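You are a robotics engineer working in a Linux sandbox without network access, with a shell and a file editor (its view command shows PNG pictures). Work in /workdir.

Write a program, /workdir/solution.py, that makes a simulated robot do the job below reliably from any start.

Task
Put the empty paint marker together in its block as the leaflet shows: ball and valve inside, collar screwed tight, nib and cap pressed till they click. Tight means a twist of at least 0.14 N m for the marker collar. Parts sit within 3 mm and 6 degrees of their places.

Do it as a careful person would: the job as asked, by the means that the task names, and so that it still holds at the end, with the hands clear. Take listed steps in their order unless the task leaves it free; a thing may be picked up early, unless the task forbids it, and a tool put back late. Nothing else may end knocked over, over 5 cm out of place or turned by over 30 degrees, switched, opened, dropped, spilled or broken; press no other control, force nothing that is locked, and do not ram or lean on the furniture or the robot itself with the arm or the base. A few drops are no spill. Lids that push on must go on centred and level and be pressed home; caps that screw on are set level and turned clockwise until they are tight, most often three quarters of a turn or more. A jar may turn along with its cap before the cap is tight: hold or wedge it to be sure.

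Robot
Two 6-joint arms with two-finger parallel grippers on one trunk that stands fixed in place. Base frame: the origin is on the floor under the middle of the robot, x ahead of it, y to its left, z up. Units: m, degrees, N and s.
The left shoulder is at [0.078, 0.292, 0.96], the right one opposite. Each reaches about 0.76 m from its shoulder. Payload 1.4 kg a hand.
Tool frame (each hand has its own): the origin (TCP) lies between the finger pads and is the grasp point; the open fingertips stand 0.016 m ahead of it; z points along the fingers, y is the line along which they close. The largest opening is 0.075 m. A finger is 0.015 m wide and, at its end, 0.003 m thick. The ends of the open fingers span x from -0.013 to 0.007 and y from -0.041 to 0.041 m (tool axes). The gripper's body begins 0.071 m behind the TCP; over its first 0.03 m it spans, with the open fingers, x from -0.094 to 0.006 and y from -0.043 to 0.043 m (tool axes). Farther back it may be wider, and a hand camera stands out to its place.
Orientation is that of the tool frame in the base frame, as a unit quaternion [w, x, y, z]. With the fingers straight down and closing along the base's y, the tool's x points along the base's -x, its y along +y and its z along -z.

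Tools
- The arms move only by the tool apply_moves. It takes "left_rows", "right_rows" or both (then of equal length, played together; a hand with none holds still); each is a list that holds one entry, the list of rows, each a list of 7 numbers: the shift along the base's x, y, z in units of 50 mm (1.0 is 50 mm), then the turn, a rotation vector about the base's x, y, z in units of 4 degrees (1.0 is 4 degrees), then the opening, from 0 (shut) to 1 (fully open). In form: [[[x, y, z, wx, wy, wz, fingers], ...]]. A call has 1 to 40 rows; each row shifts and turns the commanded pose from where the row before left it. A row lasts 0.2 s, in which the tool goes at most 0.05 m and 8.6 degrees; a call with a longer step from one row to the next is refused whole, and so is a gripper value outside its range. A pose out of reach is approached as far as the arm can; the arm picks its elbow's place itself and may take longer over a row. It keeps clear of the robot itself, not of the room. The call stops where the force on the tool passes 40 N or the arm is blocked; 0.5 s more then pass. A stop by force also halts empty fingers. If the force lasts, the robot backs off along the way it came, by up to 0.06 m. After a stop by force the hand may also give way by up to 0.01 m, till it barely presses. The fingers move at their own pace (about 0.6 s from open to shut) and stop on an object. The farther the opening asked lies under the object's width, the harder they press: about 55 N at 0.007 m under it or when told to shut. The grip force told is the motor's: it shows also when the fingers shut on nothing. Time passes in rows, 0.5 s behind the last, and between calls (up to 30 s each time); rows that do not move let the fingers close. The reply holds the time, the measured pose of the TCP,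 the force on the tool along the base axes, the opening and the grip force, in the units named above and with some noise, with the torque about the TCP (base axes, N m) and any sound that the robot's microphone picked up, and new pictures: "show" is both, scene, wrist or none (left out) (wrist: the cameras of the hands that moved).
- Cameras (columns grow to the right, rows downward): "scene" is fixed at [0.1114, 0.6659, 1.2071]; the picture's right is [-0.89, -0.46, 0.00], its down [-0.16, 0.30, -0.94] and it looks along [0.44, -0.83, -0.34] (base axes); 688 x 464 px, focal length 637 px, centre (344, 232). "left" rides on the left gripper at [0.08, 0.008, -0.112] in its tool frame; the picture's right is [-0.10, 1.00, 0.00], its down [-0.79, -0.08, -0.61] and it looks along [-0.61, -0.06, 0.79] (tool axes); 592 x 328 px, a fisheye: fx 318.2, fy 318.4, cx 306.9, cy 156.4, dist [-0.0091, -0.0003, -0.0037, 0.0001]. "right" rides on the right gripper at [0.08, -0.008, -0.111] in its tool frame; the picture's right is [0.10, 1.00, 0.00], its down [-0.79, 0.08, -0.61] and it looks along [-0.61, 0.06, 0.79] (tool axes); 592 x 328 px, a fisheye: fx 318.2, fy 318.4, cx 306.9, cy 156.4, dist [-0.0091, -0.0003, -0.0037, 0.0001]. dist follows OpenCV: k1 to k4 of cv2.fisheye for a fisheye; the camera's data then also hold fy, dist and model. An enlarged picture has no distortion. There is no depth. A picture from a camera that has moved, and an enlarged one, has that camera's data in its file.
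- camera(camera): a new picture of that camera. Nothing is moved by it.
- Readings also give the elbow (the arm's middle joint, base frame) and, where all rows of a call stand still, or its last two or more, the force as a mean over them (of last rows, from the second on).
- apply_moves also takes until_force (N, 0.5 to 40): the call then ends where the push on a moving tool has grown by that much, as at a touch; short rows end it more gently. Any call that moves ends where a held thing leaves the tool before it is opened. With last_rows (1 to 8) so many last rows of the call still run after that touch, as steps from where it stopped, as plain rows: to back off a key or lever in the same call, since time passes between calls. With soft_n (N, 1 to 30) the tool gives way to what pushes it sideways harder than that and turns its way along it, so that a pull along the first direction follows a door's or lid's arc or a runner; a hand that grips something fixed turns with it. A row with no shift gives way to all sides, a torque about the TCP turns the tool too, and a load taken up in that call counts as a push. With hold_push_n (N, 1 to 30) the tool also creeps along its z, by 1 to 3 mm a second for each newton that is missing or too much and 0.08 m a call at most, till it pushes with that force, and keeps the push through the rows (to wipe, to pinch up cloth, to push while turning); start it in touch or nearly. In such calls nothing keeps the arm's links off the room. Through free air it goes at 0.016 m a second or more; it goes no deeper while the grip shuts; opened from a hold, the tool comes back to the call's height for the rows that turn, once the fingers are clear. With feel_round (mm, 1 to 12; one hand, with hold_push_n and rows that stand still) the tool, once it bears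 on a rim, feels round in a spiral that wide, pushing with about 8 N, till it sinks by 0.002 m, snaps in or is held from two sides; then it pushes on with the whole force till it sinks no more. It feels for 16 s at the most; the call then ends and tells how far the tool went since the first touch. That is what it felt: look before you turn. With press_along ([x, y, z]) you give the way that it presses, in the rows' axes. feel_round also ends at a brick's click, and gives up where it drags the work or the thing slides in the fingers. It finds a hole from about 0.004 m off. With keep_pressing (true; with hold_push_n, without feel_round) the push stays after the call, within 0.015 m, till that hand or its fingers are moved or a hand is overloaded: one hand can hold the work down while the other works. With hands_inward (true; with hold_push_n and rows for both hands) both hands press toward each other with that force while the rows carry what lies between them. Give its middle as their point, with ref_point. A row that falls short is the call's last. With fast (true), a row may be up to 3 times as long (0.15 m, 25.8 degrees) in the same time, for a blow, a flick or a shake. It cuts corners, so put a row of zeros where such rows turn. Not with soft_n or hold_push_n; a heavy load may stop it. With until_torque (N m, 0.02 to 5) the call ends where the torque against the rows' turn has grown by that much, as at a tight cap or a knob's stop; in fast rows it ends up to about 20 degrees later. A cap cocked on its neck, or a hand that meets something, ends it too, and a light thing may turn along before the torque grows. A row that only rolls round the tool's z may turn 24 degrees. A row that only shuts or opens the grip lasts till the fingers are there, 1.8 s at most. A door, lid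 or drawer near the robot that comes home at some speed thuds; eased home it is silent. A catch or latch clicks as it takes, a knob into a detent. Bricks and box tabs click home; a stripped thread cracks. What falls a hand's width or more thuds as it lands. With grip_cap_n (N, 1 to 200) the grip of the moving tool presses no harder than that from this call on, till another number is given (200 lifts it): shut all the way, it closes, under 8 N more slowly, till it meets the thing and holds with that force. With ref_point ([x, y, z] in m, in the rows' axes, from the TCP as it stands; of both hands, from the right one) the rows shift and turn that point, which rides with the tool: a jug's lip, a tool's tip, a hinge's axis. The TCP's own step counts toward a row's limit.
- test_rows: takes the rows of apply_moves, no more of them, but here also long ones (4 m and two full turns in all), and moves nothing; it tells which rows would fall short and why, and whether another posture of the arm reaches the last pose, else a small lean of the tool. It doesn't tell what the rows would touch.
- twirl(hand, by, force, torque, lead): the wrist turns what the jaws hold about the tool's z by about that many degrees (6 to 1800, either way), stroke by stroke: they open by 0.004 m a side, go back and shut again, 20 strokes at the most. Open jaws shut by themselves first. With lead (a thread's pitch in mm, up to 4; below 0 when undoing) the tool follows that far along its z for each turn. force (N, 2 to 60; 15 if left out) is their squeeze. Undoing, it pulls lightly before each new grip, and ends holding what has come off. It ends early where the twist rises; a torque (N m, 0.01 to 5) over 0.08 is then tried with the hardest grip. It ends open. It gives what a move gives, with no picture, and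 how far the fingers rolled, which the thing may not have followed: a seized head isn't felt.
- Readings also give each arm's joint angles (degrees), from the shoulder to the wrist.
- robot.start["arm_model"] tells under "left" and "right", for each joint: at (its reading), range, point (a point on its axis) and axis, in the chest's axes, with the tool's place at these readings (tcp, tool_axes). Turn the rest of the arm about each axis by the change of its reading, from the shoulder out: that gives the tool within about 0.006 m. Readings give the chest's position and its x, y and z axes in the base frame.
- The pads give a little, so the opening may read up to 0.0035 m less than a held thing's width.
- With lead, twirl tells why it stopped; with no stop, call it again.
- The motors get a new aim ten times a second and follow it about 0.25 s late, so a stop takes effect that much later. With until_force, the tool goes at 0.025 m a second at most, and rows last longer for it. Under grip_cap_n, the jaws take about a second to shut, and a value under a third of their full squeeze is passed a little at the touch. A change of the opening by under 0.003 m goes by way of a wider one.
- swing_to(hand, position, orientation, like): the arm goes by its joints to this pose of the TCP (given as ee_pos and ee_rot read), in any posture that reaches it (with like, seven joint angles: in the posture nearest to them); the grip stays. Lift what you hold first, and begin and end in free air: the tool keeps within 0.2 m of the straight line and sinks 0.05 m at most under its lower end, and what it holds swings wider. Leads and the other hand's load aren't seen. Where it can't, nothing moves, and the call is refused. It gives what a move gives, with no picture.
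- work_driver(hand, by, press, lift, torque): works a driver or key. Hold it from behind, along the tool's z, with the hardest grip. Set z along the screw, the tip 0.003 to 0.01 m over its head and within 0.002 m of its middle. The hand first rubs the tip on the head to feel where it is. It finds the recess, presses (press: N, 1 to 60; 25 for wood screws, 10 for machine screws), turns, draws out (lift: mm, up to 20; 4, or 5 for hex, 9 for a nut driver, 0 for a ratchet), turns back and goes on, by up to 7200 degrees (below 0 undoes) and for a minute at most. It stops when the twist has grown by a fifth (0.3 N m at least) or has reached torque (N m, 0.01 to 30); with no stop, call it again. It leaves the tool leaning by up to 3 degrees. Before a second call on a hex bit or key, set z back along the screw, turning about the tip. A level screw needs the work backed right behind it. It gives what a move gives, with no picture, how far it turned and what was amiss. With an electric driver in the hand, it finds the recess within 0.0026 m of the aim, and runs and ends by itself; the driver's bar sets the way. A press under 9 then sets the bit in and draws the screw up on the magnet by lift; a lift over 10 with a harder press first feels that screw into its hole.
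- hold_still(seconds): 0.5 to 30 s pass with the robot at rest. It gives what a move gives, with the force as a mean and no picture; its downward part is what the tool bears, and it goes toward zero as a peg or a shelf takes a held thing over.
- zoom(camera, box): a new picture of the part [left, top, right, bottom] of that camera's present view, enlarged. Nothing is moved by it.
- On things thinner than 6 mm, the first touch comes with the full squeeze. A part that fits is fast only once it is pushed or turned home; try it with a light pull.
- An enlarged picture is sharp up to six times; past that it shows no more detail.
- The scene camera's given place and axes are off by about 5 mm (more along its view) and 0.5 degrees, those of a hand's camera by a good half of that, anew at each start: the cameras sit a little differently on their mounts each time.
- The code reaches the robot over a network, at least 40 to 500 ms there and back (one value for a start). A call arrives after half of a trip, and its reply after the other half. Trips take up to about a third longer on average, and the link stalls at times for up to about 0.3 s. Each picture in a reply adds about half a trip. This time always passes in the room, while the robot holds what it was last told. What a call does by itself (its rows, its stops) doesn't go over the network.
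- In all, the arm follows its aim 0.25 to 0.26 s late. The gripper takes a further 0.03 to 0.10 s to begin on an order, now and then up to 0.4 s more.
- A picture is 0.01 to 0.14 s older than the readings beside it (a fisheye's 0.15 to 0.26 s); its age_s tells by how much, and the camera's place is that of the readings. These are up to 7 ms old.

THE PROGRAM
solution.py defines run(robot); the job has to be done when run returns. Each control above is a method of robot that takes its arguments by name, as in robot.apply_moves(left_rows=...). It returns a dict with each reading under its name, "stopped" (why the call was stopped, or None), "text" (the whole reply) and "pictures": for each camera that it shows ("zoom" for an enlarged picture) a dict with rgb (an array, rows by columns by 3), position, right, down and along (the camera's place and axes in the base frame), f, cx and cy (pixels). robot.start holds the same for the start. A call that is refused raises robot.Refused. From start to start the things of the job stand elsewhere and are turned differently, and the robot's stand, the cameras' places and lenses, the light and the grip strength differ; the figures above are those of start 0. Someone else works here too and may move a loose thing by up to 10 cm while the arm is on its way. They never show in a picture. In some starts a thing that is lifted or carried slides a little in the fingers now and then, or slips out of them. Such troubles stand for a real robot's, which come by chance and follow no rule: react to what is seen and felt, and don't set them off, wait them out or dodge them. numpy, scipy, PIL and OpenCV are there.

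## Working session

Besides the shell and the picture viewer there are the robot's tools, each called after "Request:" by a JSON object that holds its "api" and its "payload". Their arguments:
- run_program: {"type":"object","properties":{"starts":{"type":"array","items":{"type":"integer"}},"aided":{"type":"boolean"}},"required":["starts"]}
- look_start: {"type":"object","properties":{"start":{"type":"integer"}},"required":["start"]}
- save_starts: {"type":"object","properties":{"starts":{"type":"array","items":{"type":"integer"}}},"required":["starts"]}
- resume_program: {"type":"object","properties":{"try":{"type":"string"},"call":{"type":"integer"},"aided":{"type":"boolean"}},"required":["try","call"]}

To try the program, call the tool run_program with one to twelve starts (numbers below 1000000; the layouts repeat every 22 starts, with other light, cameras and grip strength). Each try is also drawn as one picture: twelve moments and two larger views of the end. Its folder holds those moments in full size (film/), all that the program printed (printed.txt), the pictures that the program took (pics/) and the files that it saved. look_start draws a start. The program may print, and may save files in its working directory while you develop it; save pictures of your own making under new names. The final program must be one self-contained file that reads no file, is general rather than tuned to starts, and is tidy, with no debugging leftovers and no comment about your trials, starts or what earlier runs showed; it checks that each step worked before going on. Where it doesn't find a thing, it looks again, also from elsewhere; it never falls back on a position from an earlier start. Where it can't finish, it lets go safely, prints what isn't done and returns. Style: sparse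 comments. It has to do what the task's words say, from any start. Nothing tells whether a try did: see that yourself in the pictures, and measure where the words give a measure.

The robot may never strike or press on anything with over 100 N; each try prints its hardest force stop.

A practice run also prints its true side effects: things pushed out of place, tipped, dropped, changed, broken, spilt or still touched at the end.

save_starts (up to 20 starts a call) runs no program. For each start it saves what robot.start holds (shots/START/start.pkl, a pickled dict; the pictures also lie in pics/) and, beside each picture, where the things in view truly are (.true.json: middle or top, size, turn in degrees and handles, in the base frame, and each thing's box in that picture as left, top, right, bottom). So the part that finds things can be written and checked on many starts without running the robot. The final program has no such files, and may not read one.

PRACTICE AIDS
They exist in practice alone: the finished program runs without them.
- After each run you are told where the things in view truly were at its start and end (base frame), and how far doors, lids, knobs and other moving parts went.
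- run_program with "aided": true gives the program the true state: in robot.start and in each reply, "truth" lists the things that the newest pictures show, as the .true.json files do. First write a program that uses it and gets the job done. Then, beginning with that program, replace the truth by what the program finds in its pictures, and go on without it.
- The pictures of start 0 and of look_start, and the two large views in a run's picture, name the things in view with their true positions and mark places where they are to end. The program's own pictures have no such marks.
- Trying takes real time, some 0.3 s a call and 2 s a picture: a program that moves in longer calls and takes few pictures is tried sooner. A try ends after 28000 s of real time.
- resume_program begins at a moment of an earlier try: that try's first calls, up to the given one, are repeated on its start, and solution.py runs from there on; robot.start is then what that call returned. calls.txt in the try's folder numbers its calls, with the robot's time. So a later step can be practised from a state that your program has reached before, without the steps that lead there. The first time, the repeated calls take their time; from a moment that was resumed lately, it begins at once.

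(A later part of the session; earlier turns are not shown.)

```bash
cd /workdir && cat dev/bench.py dev/survey.py
```

```text
# ---------------------------------------------------------------- the bench: looking and moving about

HOME = np.array([-8, 5, 80, 70, 90, 0]) * DEG
BERTH = np.array([0.02, 0.058, 0.035])


def tool_axes(azimuth, tilt):
    """Fingers down, then raised by tilt toward the azimuth, the camera underneath."""
    return rot(azimuth * UP) @ rot([0, math.pi - tilt, 0])


def bearing(v):
    return math.atan2(v[1], v[0])


def wrap(angle, period=2 * math.pi):
    return (angle + period / 2) % period - period / 2


def spacing(a, b):
    """The least distance between two sets of spheres, told up to 0.04 m."""
    for _ in range(2):
        low, high = (b[:, :3] - b[:, 3:]).min(0), (b[:, :3] + b[:, 3:]).max(0)
        a, b = b, a[np.maximum(low - a[:, :3], a[:, :3] - high).max(1) - a[:, 3] < 0.04]
        if not len(b):
            return 0.04
    return min(0.04, (cdist(a[:, :3], b[:, :3]) - a[:, 3:] - b[:, 3]).min())


class Bench:
    def __init__(self, robot):
        self.robot = robot
        self.lenses = robot.start['pictures']
        self.arms = left, right = Arm(robot, 'left'), Arm(robot, 'right')
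        left.mate, right.mate = right, left
        self.scene = camera_pose(robot.start['pictures']['scene'])
        self.board = self.barrel = self.leaflet = None
        self.table = min(arm.pose()[2, 3] for arm in self.arms) - 0.07
        self.scene_doubt = np.eye(6) * 1e-4
        self.places, self.fitted = {}, {}

    def base(self, part):
        return self.barrel @ self.fitted[part.base] if part.base else self.barrel

    def bodies(self, without=()):
        fixed = [(BOARD, self.board), (BARREL, self.barrel), (LEAFLET, self.leaflet)]
        parts = [*self.places.items()] + [(part, self.barrel @ T) for part, T in self.fitted.items()]
        loose = [(part.shape, T) for part, T in parts if part not in without]
        return [(shape, T) for shape, T in fixed + loose if T is not None and shape not in without]

    def obstacles(self, arm, without=(), partner=True):
        """A function that tells how far an arm's spheres stay from things, from the surfaces and from the other arm."""
        solids = []
        for shape, T in self.bodies(without) + [(STAND, np.eye(4))]:
            berth = {STAND: 0.012, LEAFLET: 0.002}.get(shape, 0.0)
            for k, (points, planes) in enumerate(zip(shape.pieces, shape.planes)):
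                points, normals = apply(T, points), planes[:, :3] @ T[:3, :3].T
                slab = int(shape is BOARD and k == 0)
                margin = np.array([0.0015, 0.0015, 0]) * slab
                offsets = planes[:, 3] - normals @ T[:3, 3] - np.abs(planes[:, :3]) @ margin
                solids.append((points.min(0) - margin, points.max(0) + margin, normals.T, offsets, berth, slab))
        low, high = (np.array([s[i] for s in solids]) for i in (0, 1))
        mate = arm.mate
        theirs = mate.spheres(mate.q, mate.opening, mate.load)

        def clearance(spheres):
            p, r = spheres[:, :3], spheres[:, 3]
            least = np.array([0.04, min(0.06, (p[:, 2] - r).min() - self.table), 0.1])
            boxes = np.maximum(low - p[:, None], p[:, None] - high).max(-1) - r[:, None]
            for (_, _, normals, offsets, berth, k), box in zip(solids, boxes.T):
                near = box < least[k] + berth
                if near.any():
                    inner = (p[near] @ normals + offsets).max(1) - r[near]
                    least[k] = min(least[k], np.maximum(inner, box[near]).min() - berth)
            if partner:
                least[2] = spacing(spheres, theirs)
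            return least
        return clearance

    def route(self, arm, goal, opening):
        """Joint waypoints of a way to a posture that keeps its distance from everything, or None."""
        clearance = self.obstacles(arm)
        ends = [(q, clearance(arm.spheres(q, opening, arm.load))) for q in (arm.q, goal)]
        slack = min(0.0, arm.slack(arm.q), arm.slack(goal)) - 1e-6

        def clear(q):
            need = np.min([BERTH] + [room + 0.03 * np.abs(q - end).max() for end, room in ends], 0)
            return arm.slack(q) > slack and (clearance(arm.spheres(q, opening, arm.load)) > 0.9 * need - 0.001).all()

        def stretch(a, b):
            steps = np.linspace(a, b, int(np.abs(a - b).max() / (2.5 * DEG)) + 2)
            n = sum(1 for _ in itertools.takewhile(clear, steps[1:]))
            return steps[n], n == len(steps) - 1

        def hints():
            yield from (goal, arm.q)
            for lift, back in ((0.04, 0), (0, 0.05), (0.08, 0.03), (0.03, 0.1), (0.15, 0.05)):
                for q, _ in ends:
                    T = arm.pose(q)
                    yield arm.reach(shifted(T, lift * UP - back * T[:3, 2]))
            rng = np.random.default_rng(1)
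            for _ in range(120):
                yield rng.dirichlet([0.5] * 3) @ [arm.q, goal, HOME] + rng.normal(size=6) * [12, 12, 18, 20, 20, 20] * DEG
                for tree in trees:
                    yield tree[rng.integers(len(tree))][-1] + rng.normal(size=6) * rng.integers(2, size=6) * 25 * DEG

        trees = [[arm.q]], [[goal]]
        for i, q in enumerate(hints()):
            if q is None:
                continue
            for tree in (trees[i % 2], trees[1 - i % 2]):
                branch = min(tree, key=lambda way: np.abs(way[-1] - q).sum())
                q, joined = stretch(branch[-1], q)
                tree.append(branch + [q])
            if joined:
                way, short = trees[0][-1] + trees[1][-1][-2::-1], []
                while len(way) > 1:
                    way = way[next(k for k in range(len(way) - 1, 0, -1) if k == 1 or stretch(way[0], way[k])[1]):]
                    short.append(way[0])
                return short
        return None

    def travel(self, arm, goal, opening=None):
        opening = arm.opening if opening is None or arm.load else opening
        way = self.route(arm, goal, max(opening, arm.opening))
        if way is None:
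            arm.shunned.append(goal)
            raise Trouble(f'no clear way for the {arm.name} arm')
        if not arm.load:
            arm.jaw = opening
        path = []
        for a, b in zip([arm.q] + way, way):
            span = max(np.abs(b - a).max() / (5 * DEG), math.dist(arm.pose(a)[:3, 3], arm.pose(b)[:3, 3]) / 0.022)
            if span > 0.01:
                path += [a + (b - a) * (1 - math.cos(t)) / 2 for t in np.linspace(0, math.pi, int(span) + 3)[1:]]
        if path:
            arm.follow(path)

    def go(self, arm, T, opening=None):
        q = arm.reach(T, 0.0)
        if q is None:
            raise Trouble(f'the {arm.name} arm cannot reach its goal')
        self.travel(arm, arm.joints(T, q), opening)

    def park(self, *arms):
        away = [arm for arm in arms if np.abs(arm.q - HOME).max() > 3 * DEG]
        if len(away) > 1 and not self.route(away[0], HOME, away[0].opening):
            away.reverse()
        for arm in away:
            self.travel(arm, HOME)

    def vantages(self, arm, target, distance, pitch, azimuth=None, opening=0.0, without=()):
        """Postures from which a hand's camera sees a point past its fingertips, the best first."""
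        radial = bearing(target - arm.kin.point[0])
        wanted = radial if azimuth is None else azimuth
        options = []
        for turn, p, d in itertools.product(np.arange(-120, 121, 15) * DEG, np.arange(15, 86, 10) * DEG,
                                            (distance, distance + 0.04, distance + 0.09)):
            R = tool_axes(radial + turn, p - AIM)
            T = frame(R, target - R @ (arm.mount[:3, 3] + d * np.array([-math.sin(AIM), 0, math.cos(AIM)])))
            q = arm.reach(T, 5 * DEG)
            if q is not None:
                cost = (wrap(radial + turn - wanted) / 0.7) ** 2 + ((p - pitch) / 0.35) ** 2 + (d - distance) / 0.06
                options.append((cost, len(options), q, T))
        clearance, bodies = self.obstacles(arm), self.bodies(without) + [(STAND, np.eye(4))]
        spots = target + np.vstack([np.eye(3), -np.eye(3)[:2]]) * 0.012
        scored = []
        for cost, i, q, T in sorted(options)[:60]:
            if (clearance(arm.spheres(q, opening)) > BERTH).all():
                eye = apply(T, arm.mount[:3, 3])
                hidden = np.any([s.hides(apply(inv(P), eye), apply(inv(P), spots), -0.001) for s, P in bodies], 0)
                scored.append((cost + 8 * hidden.mean(), i, q))
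        return [q for _, _, q in sorted(scored)]

    def go_look(self, arm, target, distance, pitch, azimuth=None, opening=0.0, without=()):
        for q in self.vantages(arm, target, distance, pitch, azimuth, opening, without)[:4]:
            if self.route(arm, q, max(opening, arm.opening)):
                self.travel(arm, q, opening)
                return True
        return False

    def screens(self, own):
        out = [(STAND, np.eye(4), 0.01)]
        for arm in self.arms:
            out.append((hand_shape(round(arm.opening / MM)), arm.pose(), 0.0012 if arm is own else 0.002))
            if arm is not own:
                links = arm.spheres(arm.q, 0.0)
                shape = Shape()
                for ends in ((0, 3), (3, 8), (8, 9), (-1, -1), (-2, -7)):
                    shape.solid(np.vstack([links[i, :3] + links[i, 3] * BEADS for i in ends]) / MM)
                out.append((shape, np.eye(4), 0.0))
        return out

    def picture(self, arm, target=None, size=0.05, side=0):
        """An enlarged picture round a point or of one side, by a hand's camera or (arm None) the scene camera."""
        name, C = (arm.name, arm.pose() @ arm.mount) if arm else ('scene', self.scene)
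        lens = self.lenses[name]
        limit = np.array(lens['rgb'].shape[1::-1], float)
        middle, half = limit / 2 * (1 + side), limit[1] / 2
        if target is not None:
            local = apply(inv(C), target)
            off = math.hypot(*local[:2]) + 1e-9
            spread = math.atan2(off, local[2]) / off if arm else 1 / local[2]
            middle = np.array([lens['cx'], lens['cy']]) + lens['f'] * spread * local[:2]
            half = np.clip(lens['f'] * math.atan(size / np.linalg.norm(local)), limit[0] / 14, half)
        middle = np.clip(middle, half, limit - half)
        reply = self.robot.zoom(camera=name, box=[float(b) for b in (*(middle - half), *(middle + half))])
        return View(reply['pictures']['zoom'], C, self.screens(arm))

    def register(self, arm, view):
        """Fits a picture's camera pose to the board, and learns the arm's true pose from it."""
        C, H, S = arm.camera_model() if arm else (self.scene, None, self.scene_doubt)
        view.pose = C
        ray = C[:3, :3] @ unit(np.r_[view.size / 2 - view.centre, view.f])
        lever = np.c_[np.eye(3), np.cross(np.eye(3), ray * (C[2, 3] - self.table) / max(-ray[2], 0.4)).T]
        spread = math.sqrt(np.linalg.eigvalsh(lever @ S @ lever.T)[-1]) + 0.0004
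        fits = []
        for wide in (3, 6, 10):
            fits.append(fit_edges([(view, BOARD, lambda x: C @ inv(nudge(C, x)) @ self.board)], S, wide * spread,
                                  self.bodies(), 2 + (wide * spread > 0.005)))
            if fits[-1].support[0] > 0.75 or fits[-1].counts[0] < 60:
                break
        fit = max(fits, key=mean_support)
        trace('registered', arm, view, fit)
        if mean_support(fit) < 0.52:
            return False
        view.pose = nudge(C, fit.x)
        if arm:
            arm.correct(H, S, fit.x, fit.info)
        else:
            self.scene = view.pose
            self.scene_doubt = np.linalg.inv(np.linalg.inv(S) + fit.info) + np.eye(6) * 1e-8
        return True

    def anchor(self, arm, view):
        """Registers a picture whose pose is only roughly known."""
        seen, support = locate_board(view, self.board[2, 3] + np.arange(-0.03, 0.031, 0.015), bearing(self.board[:3, 0]))
        if support < 0.6:
            return False
        true = self.board @ inv(seen) @ view.pose
        if arm:
            arm.doubt = np.diag(arm.BIAS ** 2)
            for _ in range(2):
                C, H, S = arm.camera_model()
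                arm.correct(H, S, gap(C, true), np.zeros((6, 6)))
        else:
            self.scene, self.scene_doubt = true, np.eye(6) * 1e-4
        return self.register(arm, view)

    def look(self, arm, target=None, size=0.05):
        view = self.picture(arm, target, size)
        view.known = self.register(arm, view)
        return view

    def set_board(self, seen):
        self.board = level(*seen[:3, 3], bearing(seen[:3, 0]))
        self.barrel, self.table = self.board.copy(), seen[2, 3] - 0.018

    def find_fingers(self, arm):
        """Finds where the camera sits on the hand, from the fingers at three openings."""
        shots = []
        for opening in (75, 30, 10):
            arm.grip(opening * MM)
            view = self.picture(arm, apply(arm.pose(), (-0.01, 0, 0)), 0.06)
            view.pose, view.screens = arm.mount, []
            shots.append((view, finger_edges(opening)))
        for start in [np.zeros(3), *BEADS * 0.006]:
            T = frame(None, start)
            for reach in (0.012, 0.004, 0.001):
                fit = fit_edges([(*shot, functools.partial(nudge, T)) for shot in shots], [0.005] * 3 + [0.002] * 3, reach)
                T = nudge(T, fit.x)
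            if mean_support(fit) > 0.68:
                arm.mount = inv(T) @ arm.mount
                return True
        return False


# ---------------------------------------------------------------- getting to know the bench

class Scout:
    # Rounds of viewpoints: x and y on the board, distance, pitch, turn from straight ahead.
    STATIONS = (((-0.12, 0, 0.34, 28, -25), (0.12, 0, 0.34, 28, 25), (0, 0, 0.27, 58, 30), (0, 0, 0.27, 52, -30)),
                ((-0.16, -0.05, 0.32, 25, 20), (0.16, -0.05, 0.32, 25, -20), (0.1, 0.05, 0.27, 45, 0), (-0.1, 0.05, 0.27, 45, 0)),
                ((-0.2, 0, 0.4, 40, 0), (0, -0.14, 0.38, 18, 0), (0.2, 0, 0.4, 40, 0), (0, 0.06, 0.28, 20, 0)))

    def __init__(self, bench):
        self.bench, self.rounds, self.misses = bench, 0, []

    def overviews(self):
        bench = self.bench
        yield None, View(bench.lenses['scene'], bench.scene, bench.screens(None))
        bench.park(*bench.arms)
        yield None, View(bench.robot.camera(camera='scene')['pictures']['scene'], bench.scene, bench.screens(None))
        for arm, side in itertools.product(bench.arms, (-1, 1)):
            yield arm, bench.picture(arm, side=side)

    def find_furniture(self):
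        bench = self.bench
        for eye, view in self.overviews():
            seen, support = locate_board(view, np.arange(0.68, 0.85, 0.02))
            if support < 0.62:
                continue
            if bench.board is None:
                bench.set_board(seen)
            view.pose = bench.board @ inv(seen) @ view.pose
            leaflet, support = locate_leaflet(view, bench.table, bench.bodies())
            if support > 0.6:
                bench.leaflet = leaflet
                return
        raise Trouble('the board and its leaflet were not found')

    def panorama(self, eye):
        bench = self.bench
        view = bench.picture(eye, *([] if eye else [bench.board[:3, 3], 0.25]))
        if not (bench.register(eye, view) or bench.anchor(eye, view)):
            return []
        halves = [bench.picture(eye, side=side) if eye else bench.picture(None, apply(bench.board, (0.14 * side, 0, 0)), 0.2)
                  for side in (-1, 1)]
        for half in halves:
            half.pose = view.pose
        return halves

    def tour(self, arm):
        bench, views = self.bench, []
        bench.park(arm.mate)
        for x, y, distance, pitch, turn in self.STATIONS[self.rounds % len(self.STATIONS)]:
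            target = apply(bench.board, (x, y, 0))
            azimuth = bearing(target - arm.kin.point[0]) + turn * DEG
            if bench.go_look(arm, target, distance, pitch * DEG, azimuth, without=[BOARD, BARREL, *PARTS]):
                views += self.panorama(arm)
        return views

    def prepare(self):
        bench, views = self.bench, []
        self.find_furniture()
        for arm in bench.arms:
            bench.park(arm.mate)
            for pitch, turn in ((35, 0), (20, 30), (45, -30)):
                bench.go_look(arm, bench.board[:3, 3], 0.42, pitch * DEG, bearing(bench.board[:3, 3] - arm.kin.point[0]) + turn * DEG)
                if bench.find_fingers(arm) and bench.anchor(arm, bench.picture(arm)):
                    break
            else:
                raise Trouble(f'the {arm.name} hand could not be placed by its camera')
            views += self.tour(arm)
        self.take_stock(views)

    def take_stock(self, views):
        bench = self.bench
        bench.park(*bench.arms)
        views = views + self.panorama(None)
        bench.places = {}
        bench.leaflet = refine(views, LEAFLET, bench.leaflet, [0.01, 0.01, 0.001, 0.003, 0.003, 0.03], (0.012, 0.003), bench.bodies(), 14.0)[0]
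        bench.places = detect(views, bench.board, bench.bodies(), [p for p in PARTS if p not in bench.fitted], self.misses)
        self.rounds += 1

    def search(self):
        self.take_stock([view for arm in self.bench.arms for view in self.tour(arm)])

    def review(self):
        """Searches anew if the scene camera misses a part in its place."""
        bench = self.bench
        bench.park(*bench.arms)
        for part, T in bench.places.items():
            view = bench.picture(None, apply(T, part.middle))
            if view.sees(apply(T, part.shape.points), bench.bodies([part])).mean() > 0.7:
                support = rest_fit([view], part, T, bench.bodies(), (0.006, 0.002, 0.001))[1]
                trace('note', 'review', part.name, support)
                if support < 0.35:
                    return self.search()

    def inspect(self, part):
        """Looks at a part closely from two sides and, if it lies, along its length. Tells whether it is there."""
        bench, views = self.bench, []
        T = bench.places[part]
        arm = min(bench.arms, key=lambda a: math.dist(a.kin.point[0], T[:3, 3]))
        bench.park(arm.mate)
        radial = bearing(T[:3, 3] - arm.kin.point[0])

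        def close_look(pitch, turn):
            middle = apply(T, part.middle)
            if bench.go_look(arm, middle, 0.2, pitch * DEG, radial + turn, without=[part]):
                bench.look(arm)
                views.append(bench.look(arm, middle, 0.048))
                views[-1].tints = tints(views[-1], bench.board, bench.bodies([BOARD, *bench.places]))
            return sightings(views, bench.board, bench.bodies([part]), part, apply(inv(bench.board), middle))

        close_look(20, -0.6)
        found = close_look(45, 0.6)
        if found and abs(found[0].pose[2, 2]) < 0.9:
            T = found[0].pose
            found = close_look(58, wrap(bearing(T[:3, 2]) - radial, math.pi))
        trace('note', 'inspect', part.name, len(views), [np.r_[s.score, s.support, s.pose[2, 2]] for s in found[:3]])
        if found and found[0].support > 0.52 and found[0].score > 0.85:
            bench.places[part] = found[0].pose
            return True
        self.misses.append((part, apply(T, part.middle)))
        return False

    def locate(self, part):
        for searches in itertools.count():
            if part in self.bench.places and self.inspect(part):
                return self.bench.places[part]
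            if searches == 2:
                raise Trouble(f'the {part.name} was not found')
            self.search()
```

```bash
cd /workdir && cat dev/plan.py dev/parts.py
```

```text
# ---------------------------------------------------------------- choosing grasps

Grasp = collections.namedtuple('Grasp', 'arm hold width gape away')
PINCHES = (((0, 0, 0.009), 0.0), ((0, 0, 0.0122), 1.0), ((0.0025, 0, 0.0125), 1.5), ((-0.003, 0, 0.0125), 1.5))
TIPS = (0, 0, 0.0105)
TURN_AT, TURN_GAPE = 0.13, 0.033


def holding(height, yaw, tilt, pinch=PINCHES[0][0]):
    """The tool's pose in the frame of a part that it pinches at that height."""
    return frame(tool_axes(yaw, tilt), height * UP) @ frame(None, -np.array(pinch))


def strain(arm, T):
    """A cost for the posture at a pose: small in the middle of the arm's reach, infinite outside."""
    q = arm.reach(T, 3 * DEG)
    if q is None:
        return math.inf
    failures = sum(np.abs(q - other).max() < 25 * DEG for other in arm.shunned)
    return (6 * DEG / arm.slack(q)) ** 2 + 0.3 * (q[4] - math.pi / 2) ** 2 + 0.15 * q[5] ** 2 + 2.5 * failures


def level_frame(part, T):
    """The same place, with a round part's x axis turned as far up as it goes."""
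    if part is BALL:
        return frame(None, apply(T, part.waist * UP) - part.waist * UP)
    if part is NIB or abs(T[2, 2]) > 0.9:
        return T
    y = unit(np.cross(T[:3, 2], UP))
    return frame(np.c_[np.cross(y, T[:3, 2]), y, T[:3, 2]], T[:3, 3])


def holds(part, T):
    """(cost, tool pose in the part's frame) of the grasps that leave the part's foot free."""
    base = inv(T) @ level_frame(part, T)
    for yaw, tilt, (pinch, cost) in itertools.product(range(0, 360, 90 if part is NIB else 15), range(-75, 96, 5), PINCHES):
        yield cost + ((tilt - 22) / 45) ** 2, base @ holding(part.waist, yaw * DEG, tilt * DEG, pinch)


def handles(part, T):
    """The same for the grasps that only serve to carry it elsewhere."""
    lying = abs(T[2, 2]) < 0.9
    ahead = bearing(T[:3, 2 * lying])
    heights = part.length / 2, part.waist, part.length / 5
    for yaw, skew, tilt, (pinch, cost) in itertools.product(range(0, 360, 90), (0, -10, 10), range(-40, 60, 6), PINCHES):
        endwise = lying and yaw % 180 > 0
        for height in heights[:1] if endwise else heights[part is COLLAR:]:
            tool = shifted(holding(0, ahead + (yaw + skew) * DEG, tilt * DEG, pinch), apply(T, height * UP))
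            yield cost + 3 * endwise + abs(skew) / 5, inv(T) @ tool


def girth(part, hold):
    """How wide the part is between the pads."""
    height = apply(hold, TIPS)[2]
    near = [p for p in part.shape.pieces if p[:, 2].min() - 0.006 < height < p[:, 2].max() + 0.006 or abs(hold[2, 1]) > 0.7]
    return float(np.ptp(np.vstack(near) @ hold[:3, 1]))


class Planner:
    def __init__(self, bench):
        self.bench = bench

    def way_in(self, arm, T, width, room):
        """The opening and the shift with which the hand can come to a grasp, and a cost for tightness."""
        def leeway(shift, gape):
            pose = shifted(T, shift)
            q = arm.reach(pose, 2 * DEG)
            if q is None:
                return 0.0
            spheres = arm.spheres(q, gape, pose=pose)
            spheres[:, 3] += np.clip(0.1 * (np.linalg.norm(spheres[:, :3] - T[:3, 3], axis=1) - 0.03), 0, 0.006)
            things, floor, _ = room(spheres)
            return things * (things > 0.0015 and floor > 0.0003)

        for spare in (0.016, 0.01, 0.006):
            gape = min(width + spare, FULL)
            there = leeway(np.zeros(3), gape)
            for way in (unit(UP - T[:3, 2]), UP, -T[:3, 2]) if there else ():
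                away = 0.06 / max(way[2], 0.6) * way
                least = min(there, *(leeway(k * away, gape) for k in (0.18, 0.45, 1)))
                if least:
                    return gape, away, 0.004 / min(least, 0.01) + (0.016 / spare - 1) * 1.5
        return None

    def best(self, options, check):
        """The cheapest of (cost, ...) options once check has added its own cost or refused."""
        best = math.inf, None
        for cost, *option in sorted(options, key=lambda o: o[0])[:1500]:
            if cost + 0.4 >= best[0]:
                break
            extra, result = check(*option) or (math.inf, None)
            best = min(best, (cost + extra, result), key=lambda b: b[0])
        return best

    def goals(self, part):
        """Poses in which the part enters the marker."""
        base = self.bench.base(part)
        return [base @ level(0, 0, part.entry, yaw * DEG) for yaw in range(0, 360, 180 if part is NIB else 15)]

    def delivery(self, arm, part, hold, room):
        def check(goal):
            least = 1.0
            for rise in (0, part.hover + 0.018, -min(part.entry - part.seat, part.waist)):
                q = arm.reach(shifted(goal @ hold, rise * UP), 2 * DEG)
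                if q is None:
                    return None
                least = min(least, *room(arm.spheres(q, 0.04)))
            return (0.008 / min(least, 0.02), goal) if least > 0.008 else None
        return self.best([(strain(arm, shifted(goal @ hold, 0.01 * UP)), goal) for goal in self.goals(part)], check)

    def usable(self, T, candidates):
        """Those grasps, for either arm, in which the hand points down and stays above the table."""
        hand = hand_spheres(30, 0)
        for cost, hold in candidates:
            tool = T @ hold
            if tool[2, 2] < -0.3 and abs(tool[2, 1]) < 0.6 and (apply(tool, hand[:, :3])[:, 2] - hand[:, 3]).min() > self.bench.table:
                yield from ((cost + 8 * tool[2, 1] ** 2, arm, hold) for arm in self.bench.arms)

    def deliverable(self, part, T):
        """The grasps on a part that rests like this with which it could be put in."""
        bench, known, options = self.bench, {}, []
        beside = {arm: bench.obstacles(arm, [part, BARREL, *bench.fitted], False) for arm in bench.arms}
        for cost, arm, hold in self.usable(T, holds(part, T)):
            key = arm, *hold[2, :3].round(2), *hold[0, :3].round(2) * (part is NIB)
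            if key not in known:
                known[key] = self.delivery(arm, part, hold, beside[arm])[0]
            if known[key] < math.inf:
                options.append((cost + known[key], arm, hold))
        return options

    def choose(self, part, T, options):
        """The cost of the best grasp among the options that the hand can get to, and that grasp."""
        rooms = {arm: self.bench.obstacles(arm, [part], False) for arm in self.bench.arms}

        def check(arm, hold):
            width = girth(part, hold)
            way = self.way_in(arm, T @ hold, width, rooms[arm])
            return way and (way[2], Grasp(arm, hold, width, *way[:2]))
        return self.best([(cost + strain(arm, T @ hold), arm, hold) for cost, arm, hold in options], check)

    def free_spots(self, part):
        bench = self.bench
        room = bench.obstacles(bench.arms[0], [part], False)
        for x, y in itertools.product(np.arange(0.28, 0.5, 0.04), np.arange(-0.24, 0.25, 0.04)):
            floor = floor_at(apply(inv(bench.board), lattice(0.035, 0.035) + (x, y, 0))) + bench.board[2, 3]
            if np.ptp(floor) == 0 and room(np.array([[x, y, floor[0], 0.03]]))[0] > 0.025:
                yield np.array([x, y, floor[0]])

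    def detour(self, part, T, onward):
        """A grasp on a part, a new place where one of the onward grasps is easy, and the way to set it down there."""
        carries = list(self.usable(T, handles(part, T)))
        anchor = np.r_[apply(T, part.middle)[:2], apply(T, part.shape.points)[:, 2].min()]
        places = [level(*spot, yaw * DEG) @ shifted(T, -anchor) for spot in self.free_spots(part) for yaw in range(0, 360, 20)]
        likely = sorted(onward, key=lambda o: o[0])[:20]
        firsts = [self.choose(part, T, [c for c in carries if c[1] is arm]) for arm in self.bench.arms]
        for _, grasp in sorted(firsts, key=lambda f: f[0]):
            def check(place):
                landing = self.choose(part, place, [(0, grasp.arm, grasp.hold)])[1]
                return landing and self.choose(part, place, likely)[1] and (0, (grasp, place, landing))
            options = [(strain(grasp.arm, place @ grasp.hold), place) for place in places] if grasp and likely else []
            options = [(0.5 * cost + min(c + strain(arm, place @ hold) for c, arm, hold in likely), place)
                       for cost, place in options if cost < math.inf]
            plan = self.best(options, check)[1]
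            if plan:
                return plan
        return None

    def postures(self, arm, poses, opening):
        """For each pose (cost, the arm's spheres), or None where it is out of reach or too near to something."""
        room = self.bench.obstacles(arm, [BARREL, *self.bench.fitted], False)
        for T in poses:
            cost = strain(arm, T)
            spheres = arm.spheres(arm.reach(T, 0), opening) if cost < 5 else None
            yield (cost, spheres) if cost < 5 and room(spheres).min() > 0.006 else None

    def twist(self):
        """Who holds the barrel and how, and who turns the collar: at which tilt, from which yaw to which."""
        barrel, yaws, options = self.bench.barrel, np.arange(-130, 131, 10) * DEG, []
        grips = [holding(height * MM, yaw * DEG, tilt * DEG, TIPS)
                 for height in (50, 62, 72) for yaw in range(0, 360, 6) for tilt in (-70, -62, -54, -47, 70, 77)]
        for turner in self.bench.arms:
            holder = turner.mate
            ahead = bearing(barrel[:3, 3] - turner.kin.point[0]) - bearing(barrel[:3, 0])
            turns = {tilt: list(self.postures(turner, [barrel @ holding(TURN_AT, ahead + y, tilt, TIPS) for y in yaws], TURN_GAPE))
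                     for tilt in np.array([-30, -15, 0, 15, 30, 45, 57, 68, 78]) * DEG}
            fronts = self.postures(holder, [barrel @ T for T in grips], 0.027)
            backs = self.postures(holder, [barrel @ shifted(T, -0.035 * T[:3, 2]) for T in grips], 0.042)
            for T, front, back in zip(grips, fronts, backs):
                for tilt, stances in turns.items() if front and back else ():
                    run = []
                    for yaw, stance in zip(ahead + yaws, stances):
                        room = spacing(stance[1], front[1]) if stance else 0
                        run = run[-11:] + [stance[0] + (0.02 / room) ** 2] if room > 0.007 else []
                        for n in range(3, len(run) + 1):
                            cost = 12 / (n - 1) + sum(run[-n:]) / n + 0.5 * front[0] + abs(tilt)
                            options.append((cost, holder, T, turner, tilt, yaw, yaw - (n - 1) * 10 * DEG))
        if not options:
            raise Trouble('found no way to hold the barrel while the collar is turned')
        trace('note', 'twist cost', min(o[0] for o in options))
        return min(options, key=lambda o: o[0])[1:]

    def pressing(self, part):
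        """The grasp on a part in the marker with which an arm gives way least as it presses down."""
        bench, options = self.bench, []
        T = bench.barrel @ bench.fitted[part]
        for arm, yaw, tilt in itertools.product(bench.arms, range(0, 360, 90 if part is NIB else 15), range(-30, 55, 3)):
            hold = holding(part.waist, yaw * DEG, tilt * DEG)
            q = arm.reach(T @ hold, 3 * DEG)
            if q is not None and arm.reach(shifted(T @ hold, 0.03 * UP), 4 * DEG) is not None:
                give = 25 * arm.effort(q, T[:3, 3]) / (10 * DEG)
                options.append((2 * give[3:] @ give[3:] + strain(arm, T @ hold), arm, hold, girth(part, hold)))
        rooms = {arm: bench.obstacles(arm, [BARREL, *bench.fitted], False) for arm in bench.arms}

        def check(arm, hold, width):
            if rooms[arm](arm.spheres(arm.reach(T @ hold, 0), width + 0.012)).min() > 0.01:
                return 0, Grasp(arm, hold, width, width + 0.012, 0.03 * UP)
        return self.best(options, check)[1]


# ---------------------------------------------------------------- finding the loose parts

Sighting = collections.namedtuple('Sighting', 'score support part pose')
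PALE, DARK, ORANGE, KNOWN = range(4)
TINT = {BALL: PALE, VALVE: PALE, COLLAR: DARK, NIB: PALE, CAP: ORANGE}
RAYS = circle(1.0, 0.0, 24)[:, :2]


def ramp(x, low, high):
    return np.clip((x - low) / (high - low), 0, 1)


def tints(view, board, others):
    """Per pixel: whether something pale, dark or orange stands before the wood or the table, and whether that can be told."""
    log = np.log(view.soft + 12)
    tone = np.dstack([log[..., 0] - log[..., 1], log[..., 1] - log[..., 2], log.mean(-1)])
    covered = view.mask([(s, view.pose @ T) for s, T, _ in view.screens] + others + [(RING, board)])
    outline = cv2.blur(view.mask([(BOARD, board)]), (5, 5))
    known = (cv2.dilate(covered, np.ones((9, 9))) == 0) & (np.abs(outline - 0.5) > 0.49)
    known[[0, -1]] = known[:, [0, -1]] = False
    wood = known & (outline > 0.5)
    table = known & ~wood & (view.mask([(AROUND, board)]) > 0)
    usual = np.float32([0.18, 0.29, 0.27])
    if table.sum() > 8000:
        tone -= np.median(tone[table][::7], 0)
    elif wood.sum() > 8000:
        tone -= np.median(tone[wood][::7], 0) - usual
    else:
        return np.zeros(known.shape + (4,), np.float32)
    red, yellow, light = cv2.split(tone)
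    grain = np.median((red + yellow)[wood][::7]) if wood.sum() > 8000 else usual[:2].sum()
    plain = np.float32(table & (np.abs(red) + np.abs(yellow) < 0.05) & (np.abs(light) < 0.3))
    lighter = light - cv2.blur(light * plain, (71, 71)) / (cv2.blur(plain, (71, 71)) + 0.02)
    odd = np.where(wood, ramp(grain - red - yellow, 0.06, 0.15),
                   np.maximum(ramp(red + yellow, 0.07, 0.14) * ramp(lighter, -0.45, -0.2), ramp(lighter, 0.06, 0.16)))
    orange = ramp(red, 0.4, 0.6)
    sunk = cv2.morphologyEx(light, cv2.MORPH_BLACKHAT, np.ones((int(0.06 * view.scale(board[:3, 3])) | 1,) * 2))
    dark = np.maximum(ramp(np.minimum(sunk, -lighter), 0.2, 0.65) * ramp(red + yellow, 0.3, 0.2), ramp(-light, 0.6, 0.9)) * (1 - orange)
    large = cv2.morphologyEx(orange, cv2.MORPH_OPEN, np.ones((int(0.009 * view.scale(board[:3, 3])) + 1,) * 2))
    return np.float32(np.dstack([np.maximum(odd, orange) * (1 - large) * (1 - dark), dark, orange, known]) * known[..., None])


def remoteness(points):
    return np.maximum(np.abs(points[..., :2]) - [0.26, 0.14], 0).max(-1)


def floor_at(points):
    """The height of the board or table under points given in the board's frame."""
    return np.where((np.abs(points[..., :2]) < [0.2005, 0.0655]).all(-1), 0.0, -0.018)


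@functools.lru_cache(maxsize=None)
def stances(part):
    """The ways in which a part can rest, its middle over the origin: (how unlikely, its poses for each yaw)."""
    if part is BALL:
        return [(0.0, np.eye(4)[None])]
    lying = rot([0, part.lean, 0])
    ways = [(0.0, np.eye(3), 180 if part is NIB else 1), (0.0, lying, 360)]
    ways += [(0.02, lying @ rot(math.pi / 2 * UP), 360)] * (part is NIB)
    ways += [(0.1, rot([0, math.pi, 0]), 1)] * (part in (COLLAR, CAP))
    out = []
    for odds, R, span in ways:
        T = frame(R, np.r_[-R[:2] @ part.middle, -(part.shape.points @ R[2]).min()])
        out.append((odds, np.array([level(0, 0, 0, yaw * DEG) @ T for yaw in range(0, span, 10)])))
    return out


def contrast(views, part, poses, shifts):
    """For each pose and shift: the part's tint inside its outline, less that just outside."""
    total = 0
    for view in views:
        middle = poses[:, :3, :3] @ part.middle + poses[:, :3, 3]
        centre = view.project(middle)[:, None]
        uv = view.project(part.shape.points @ poses[:, :3, :3].transpose(0, 2, 1) + poses[:, None, :3, 3]) - centre
        rim = ((uv @ RAYS.T).max(1)[:, None] / np.maximum(RAYS @ RAYS.T, 1e-6)).min(-1)
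        radii = np.stack([0.3 * rim, 0.7 * rim, rim + 0.002 * view.scale(middle[0]) + 1], 1)
        probes = (centre[:, None] + radii[..., None] * RAYS).reshape(-1, 2)
        moves = view.project(middle[0] + shifts) - centre[0]
        seen = view.sample(view.tints, probes + moves[:, None])[..., [TINT[part], KNOWN]]
        total += seen.reshape(len(shifts), len(poses), 3, len(RAYS), 2).mean(3)
    share = total[..., 0] / (total[..., 1] + 0.1)
    return (share @ [0.4, 0.6, -1]).T


def likeness(views, part, poses, shifts):
    """For each pose and shift: the share of the part's edges that have an edge of the picture near them."""
    total, middle = 0, apply(poses[0], part.middle)
    for view in views:
        k = 1.5 / MM / view.scale(middle)
        corner = view.project(middle) * k - 90
        patch = cv2.warpAffine(view.soft, np.c_[np.eye(2) * k, -corner], (180, 180), borderMode=cv2.BORDER_REPLICATE)
        gy, gx = np.gradient(np.log(cv2.GaussianBlur(patch, (0, 0), 0.6) + 45), axis=(0, 1))
        power = [((gx * x + gy * y) ** 2).mean(-1) for x, y in RAYS[:12]]
        edges = np.array([cv2.GaussianBlur(cv2.dilate((p / (power[0] + power[6] + 0.025 ** 2)) ** 6, np.ones((5, 5))), (0, 0), 0.8)
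                          for p in power])
        moves = view.project(middle + shifts) - view.project(middle)
        rows = []
        for T in poses:
            _, uv, normals, _ = view.outline(part.shape, T, (), 3.5 / k)
            j, i = np.clip(np.rint((uv + moves[:, None]) * k - corner), 0, 179).astype(int).transpose(2, 0, 1)
            rows.append(edges[np.abs(normals @ RAYS[:12].T).argmax(1), i, j].sum(1) / (len(uv) + 3))
        total += np.array(rows)
    return total / len(views)


def blobs(views, board, tint, count):
    """The spots on the bench at which most views show something small with that tint."""
    grid = lattice(0.45, 0.003).reshape(301, 301, 3)
    grid[..., 2] = floor_at(grid) + 0.007
    total = np.zeros((301, 301, 2), np.float32)
    for view in views:
        uv = view.project(apply(board, grid))
        total += view.sample(view.tints, uv)[..., [tint, KNOWN]] * view.inside(uv)[..., None]
    plan = cv2.GaussianBlur(total[..., 0] / (total[..., 1] + 0.15 * total[..., 1].max() + 1e-6), (0, 0), 1.2)
    plan = cv2.GaussianBlur(cv2.morphologyEx(plan, cv2.MORPH_TOPHAT, np.ones((25, 25))), (0, 0), 0.5 if tint == PALE else 2.5)
    plan /= np.float32(1 + 6 * remoteness(grid))
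    peaks = np.argwhere((plan >= cv2.dilate(plan, np.ones((11, 11)))) & (plan > 0.2))
    return [grid[i, j] * [1, 1, 0] for i, j in sorted(peaks, key=lambda p: -plan[tuple(p)])[:count]]


def best_views(views, point, bodies, count):
    spots = point + BEADS * 0.008
    shares = [view.sees(spots, bodies).mean() for view in views]
    ranked = sorted(zip(shares, views), key=lambda pair: -pair[0] ** 2 * pair[1].scale(point))
    return [view for share, view in ranked if share > 0.4][:count]


def agreement(views, shape, T, bodies):
    """How well a body's edges lie on the pictures, each of which may be a little off."""
    fits = [refine([view], shape, T, [0.0003] * 3 + [0.003] * 3, (0.0012,), bodies, 5.0)[1] for view in views]
    return float(sum(fit.support @ fit.counts for fit in fits) / (sum(fit.counts[0] for fit in fits) + 3))


def rest_fit(views, part, T, bodies, reaches=(0.004, 0.0012), step=5.0):
    """Slides and turns a resting part till its edges lie on the pictures."""
    for reach in reaches:
        pivot = frame(None, part.middle)

        def place(x, middle=T @ pivot):
            return nudge(middle, x) @ inv(pivot)
        lean = 0.03 if abs(T[2, 2]) < 0.9 else 0.003
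        fit = fit_edges([(view, part.shape, place) for view in views], [0.003, 0.003, 0.0001, lean, lean, 0.15], reach, bodies, step=step)
        T = place(fit.x)
    return T, agreement(views, part.shape, T, bodies)


def sightings(views, board, bodies, part, spot):
    """What speaks for each way in which the part could rest near a spot of the board's frame, the best first."""
    spots = spot + lattice(0.006 if part is BALL else 0.015, 0.0015 if part is BALL else 0.0025)
    spots[:, 2] = floor_at(spots)
    spots = apply(board, spots)
    middle = spots[len(spots) // 2]
    views = best_views(views, middle + 0.012 * UP, bodies, 7)
    guesses, found = [], []
    for odds, poses in stances(part) if views else ():
        scores = contrast(views, part, shifted(poses, middle), spots - middle)
        if scores.max() > 0.15:
            scores += 1.5 * likeness(views[:3], part, shifted(poses, middle), spots - middle)
            first = scores.max(1).argmax()
            for k in {first, (first + 18) % len(poses)}:
                guesses.append((scores[k].max(), odds, shifted(poses[k], spots[scores[k].argmax()])))
    for score, odds, T in guesses:
        if score > 0.75 * max(g[0] for g in guesses):
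            T, support = rest_fit(views[:5], part, T, bodies)
            score = contrast(views, part, T[None], np.zeros((1, 3)))[0, 0] + support
            found.append(Sighting(score - odds, support, part, T))
    return sorted(found, key=lambda s: -s.score)


def detect(views, board, bodies, parts, misses=()):
    """The most likely pose of each part, no two in one place. Misses are (part, point) where a close look found nothing."""
    def middle(s):
        return apply(s.pose, s.part.middle)

    def worth(s):
        missed = sum(part is s.part and math.dist(point, middle(s)) < 0.015 for part, point in misses)
        return s.score - 2 * remoteness(apply(inv(board), middle(s))) - 0.25 * missed

    for view in views:
        view.tints = tints(view, board, [b for b in bodies if b[0] is not BOARD])
    spots = {tint: blobs(views, board, tint, 3 if tint == ORANGE else 8) for tint in {TINT[part] for part in parts}}
    seen = [s for part in parts for spot in spots[TINT[part]] for s in sightings(views, board, bodies, part, spot)]
    trace('sightings', seen)
    chosen = {}
    for s in sorted(seen, key=worth, reverse=True):
        if s.part not in chosen and worth(s) > 0.6 and all(math.dist(middle(s), middle(o)) > 0.014 for o in chosen.values()):
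            chosen[s.part] = s
    trace('note', 'detected', [(p.name, round(worth(s), 2), middle(s) * 1000, round(s.pose[2, 2])) for p, s in chosen.items()])
    return {part: s.pose for part, s in chosen.items()}
```

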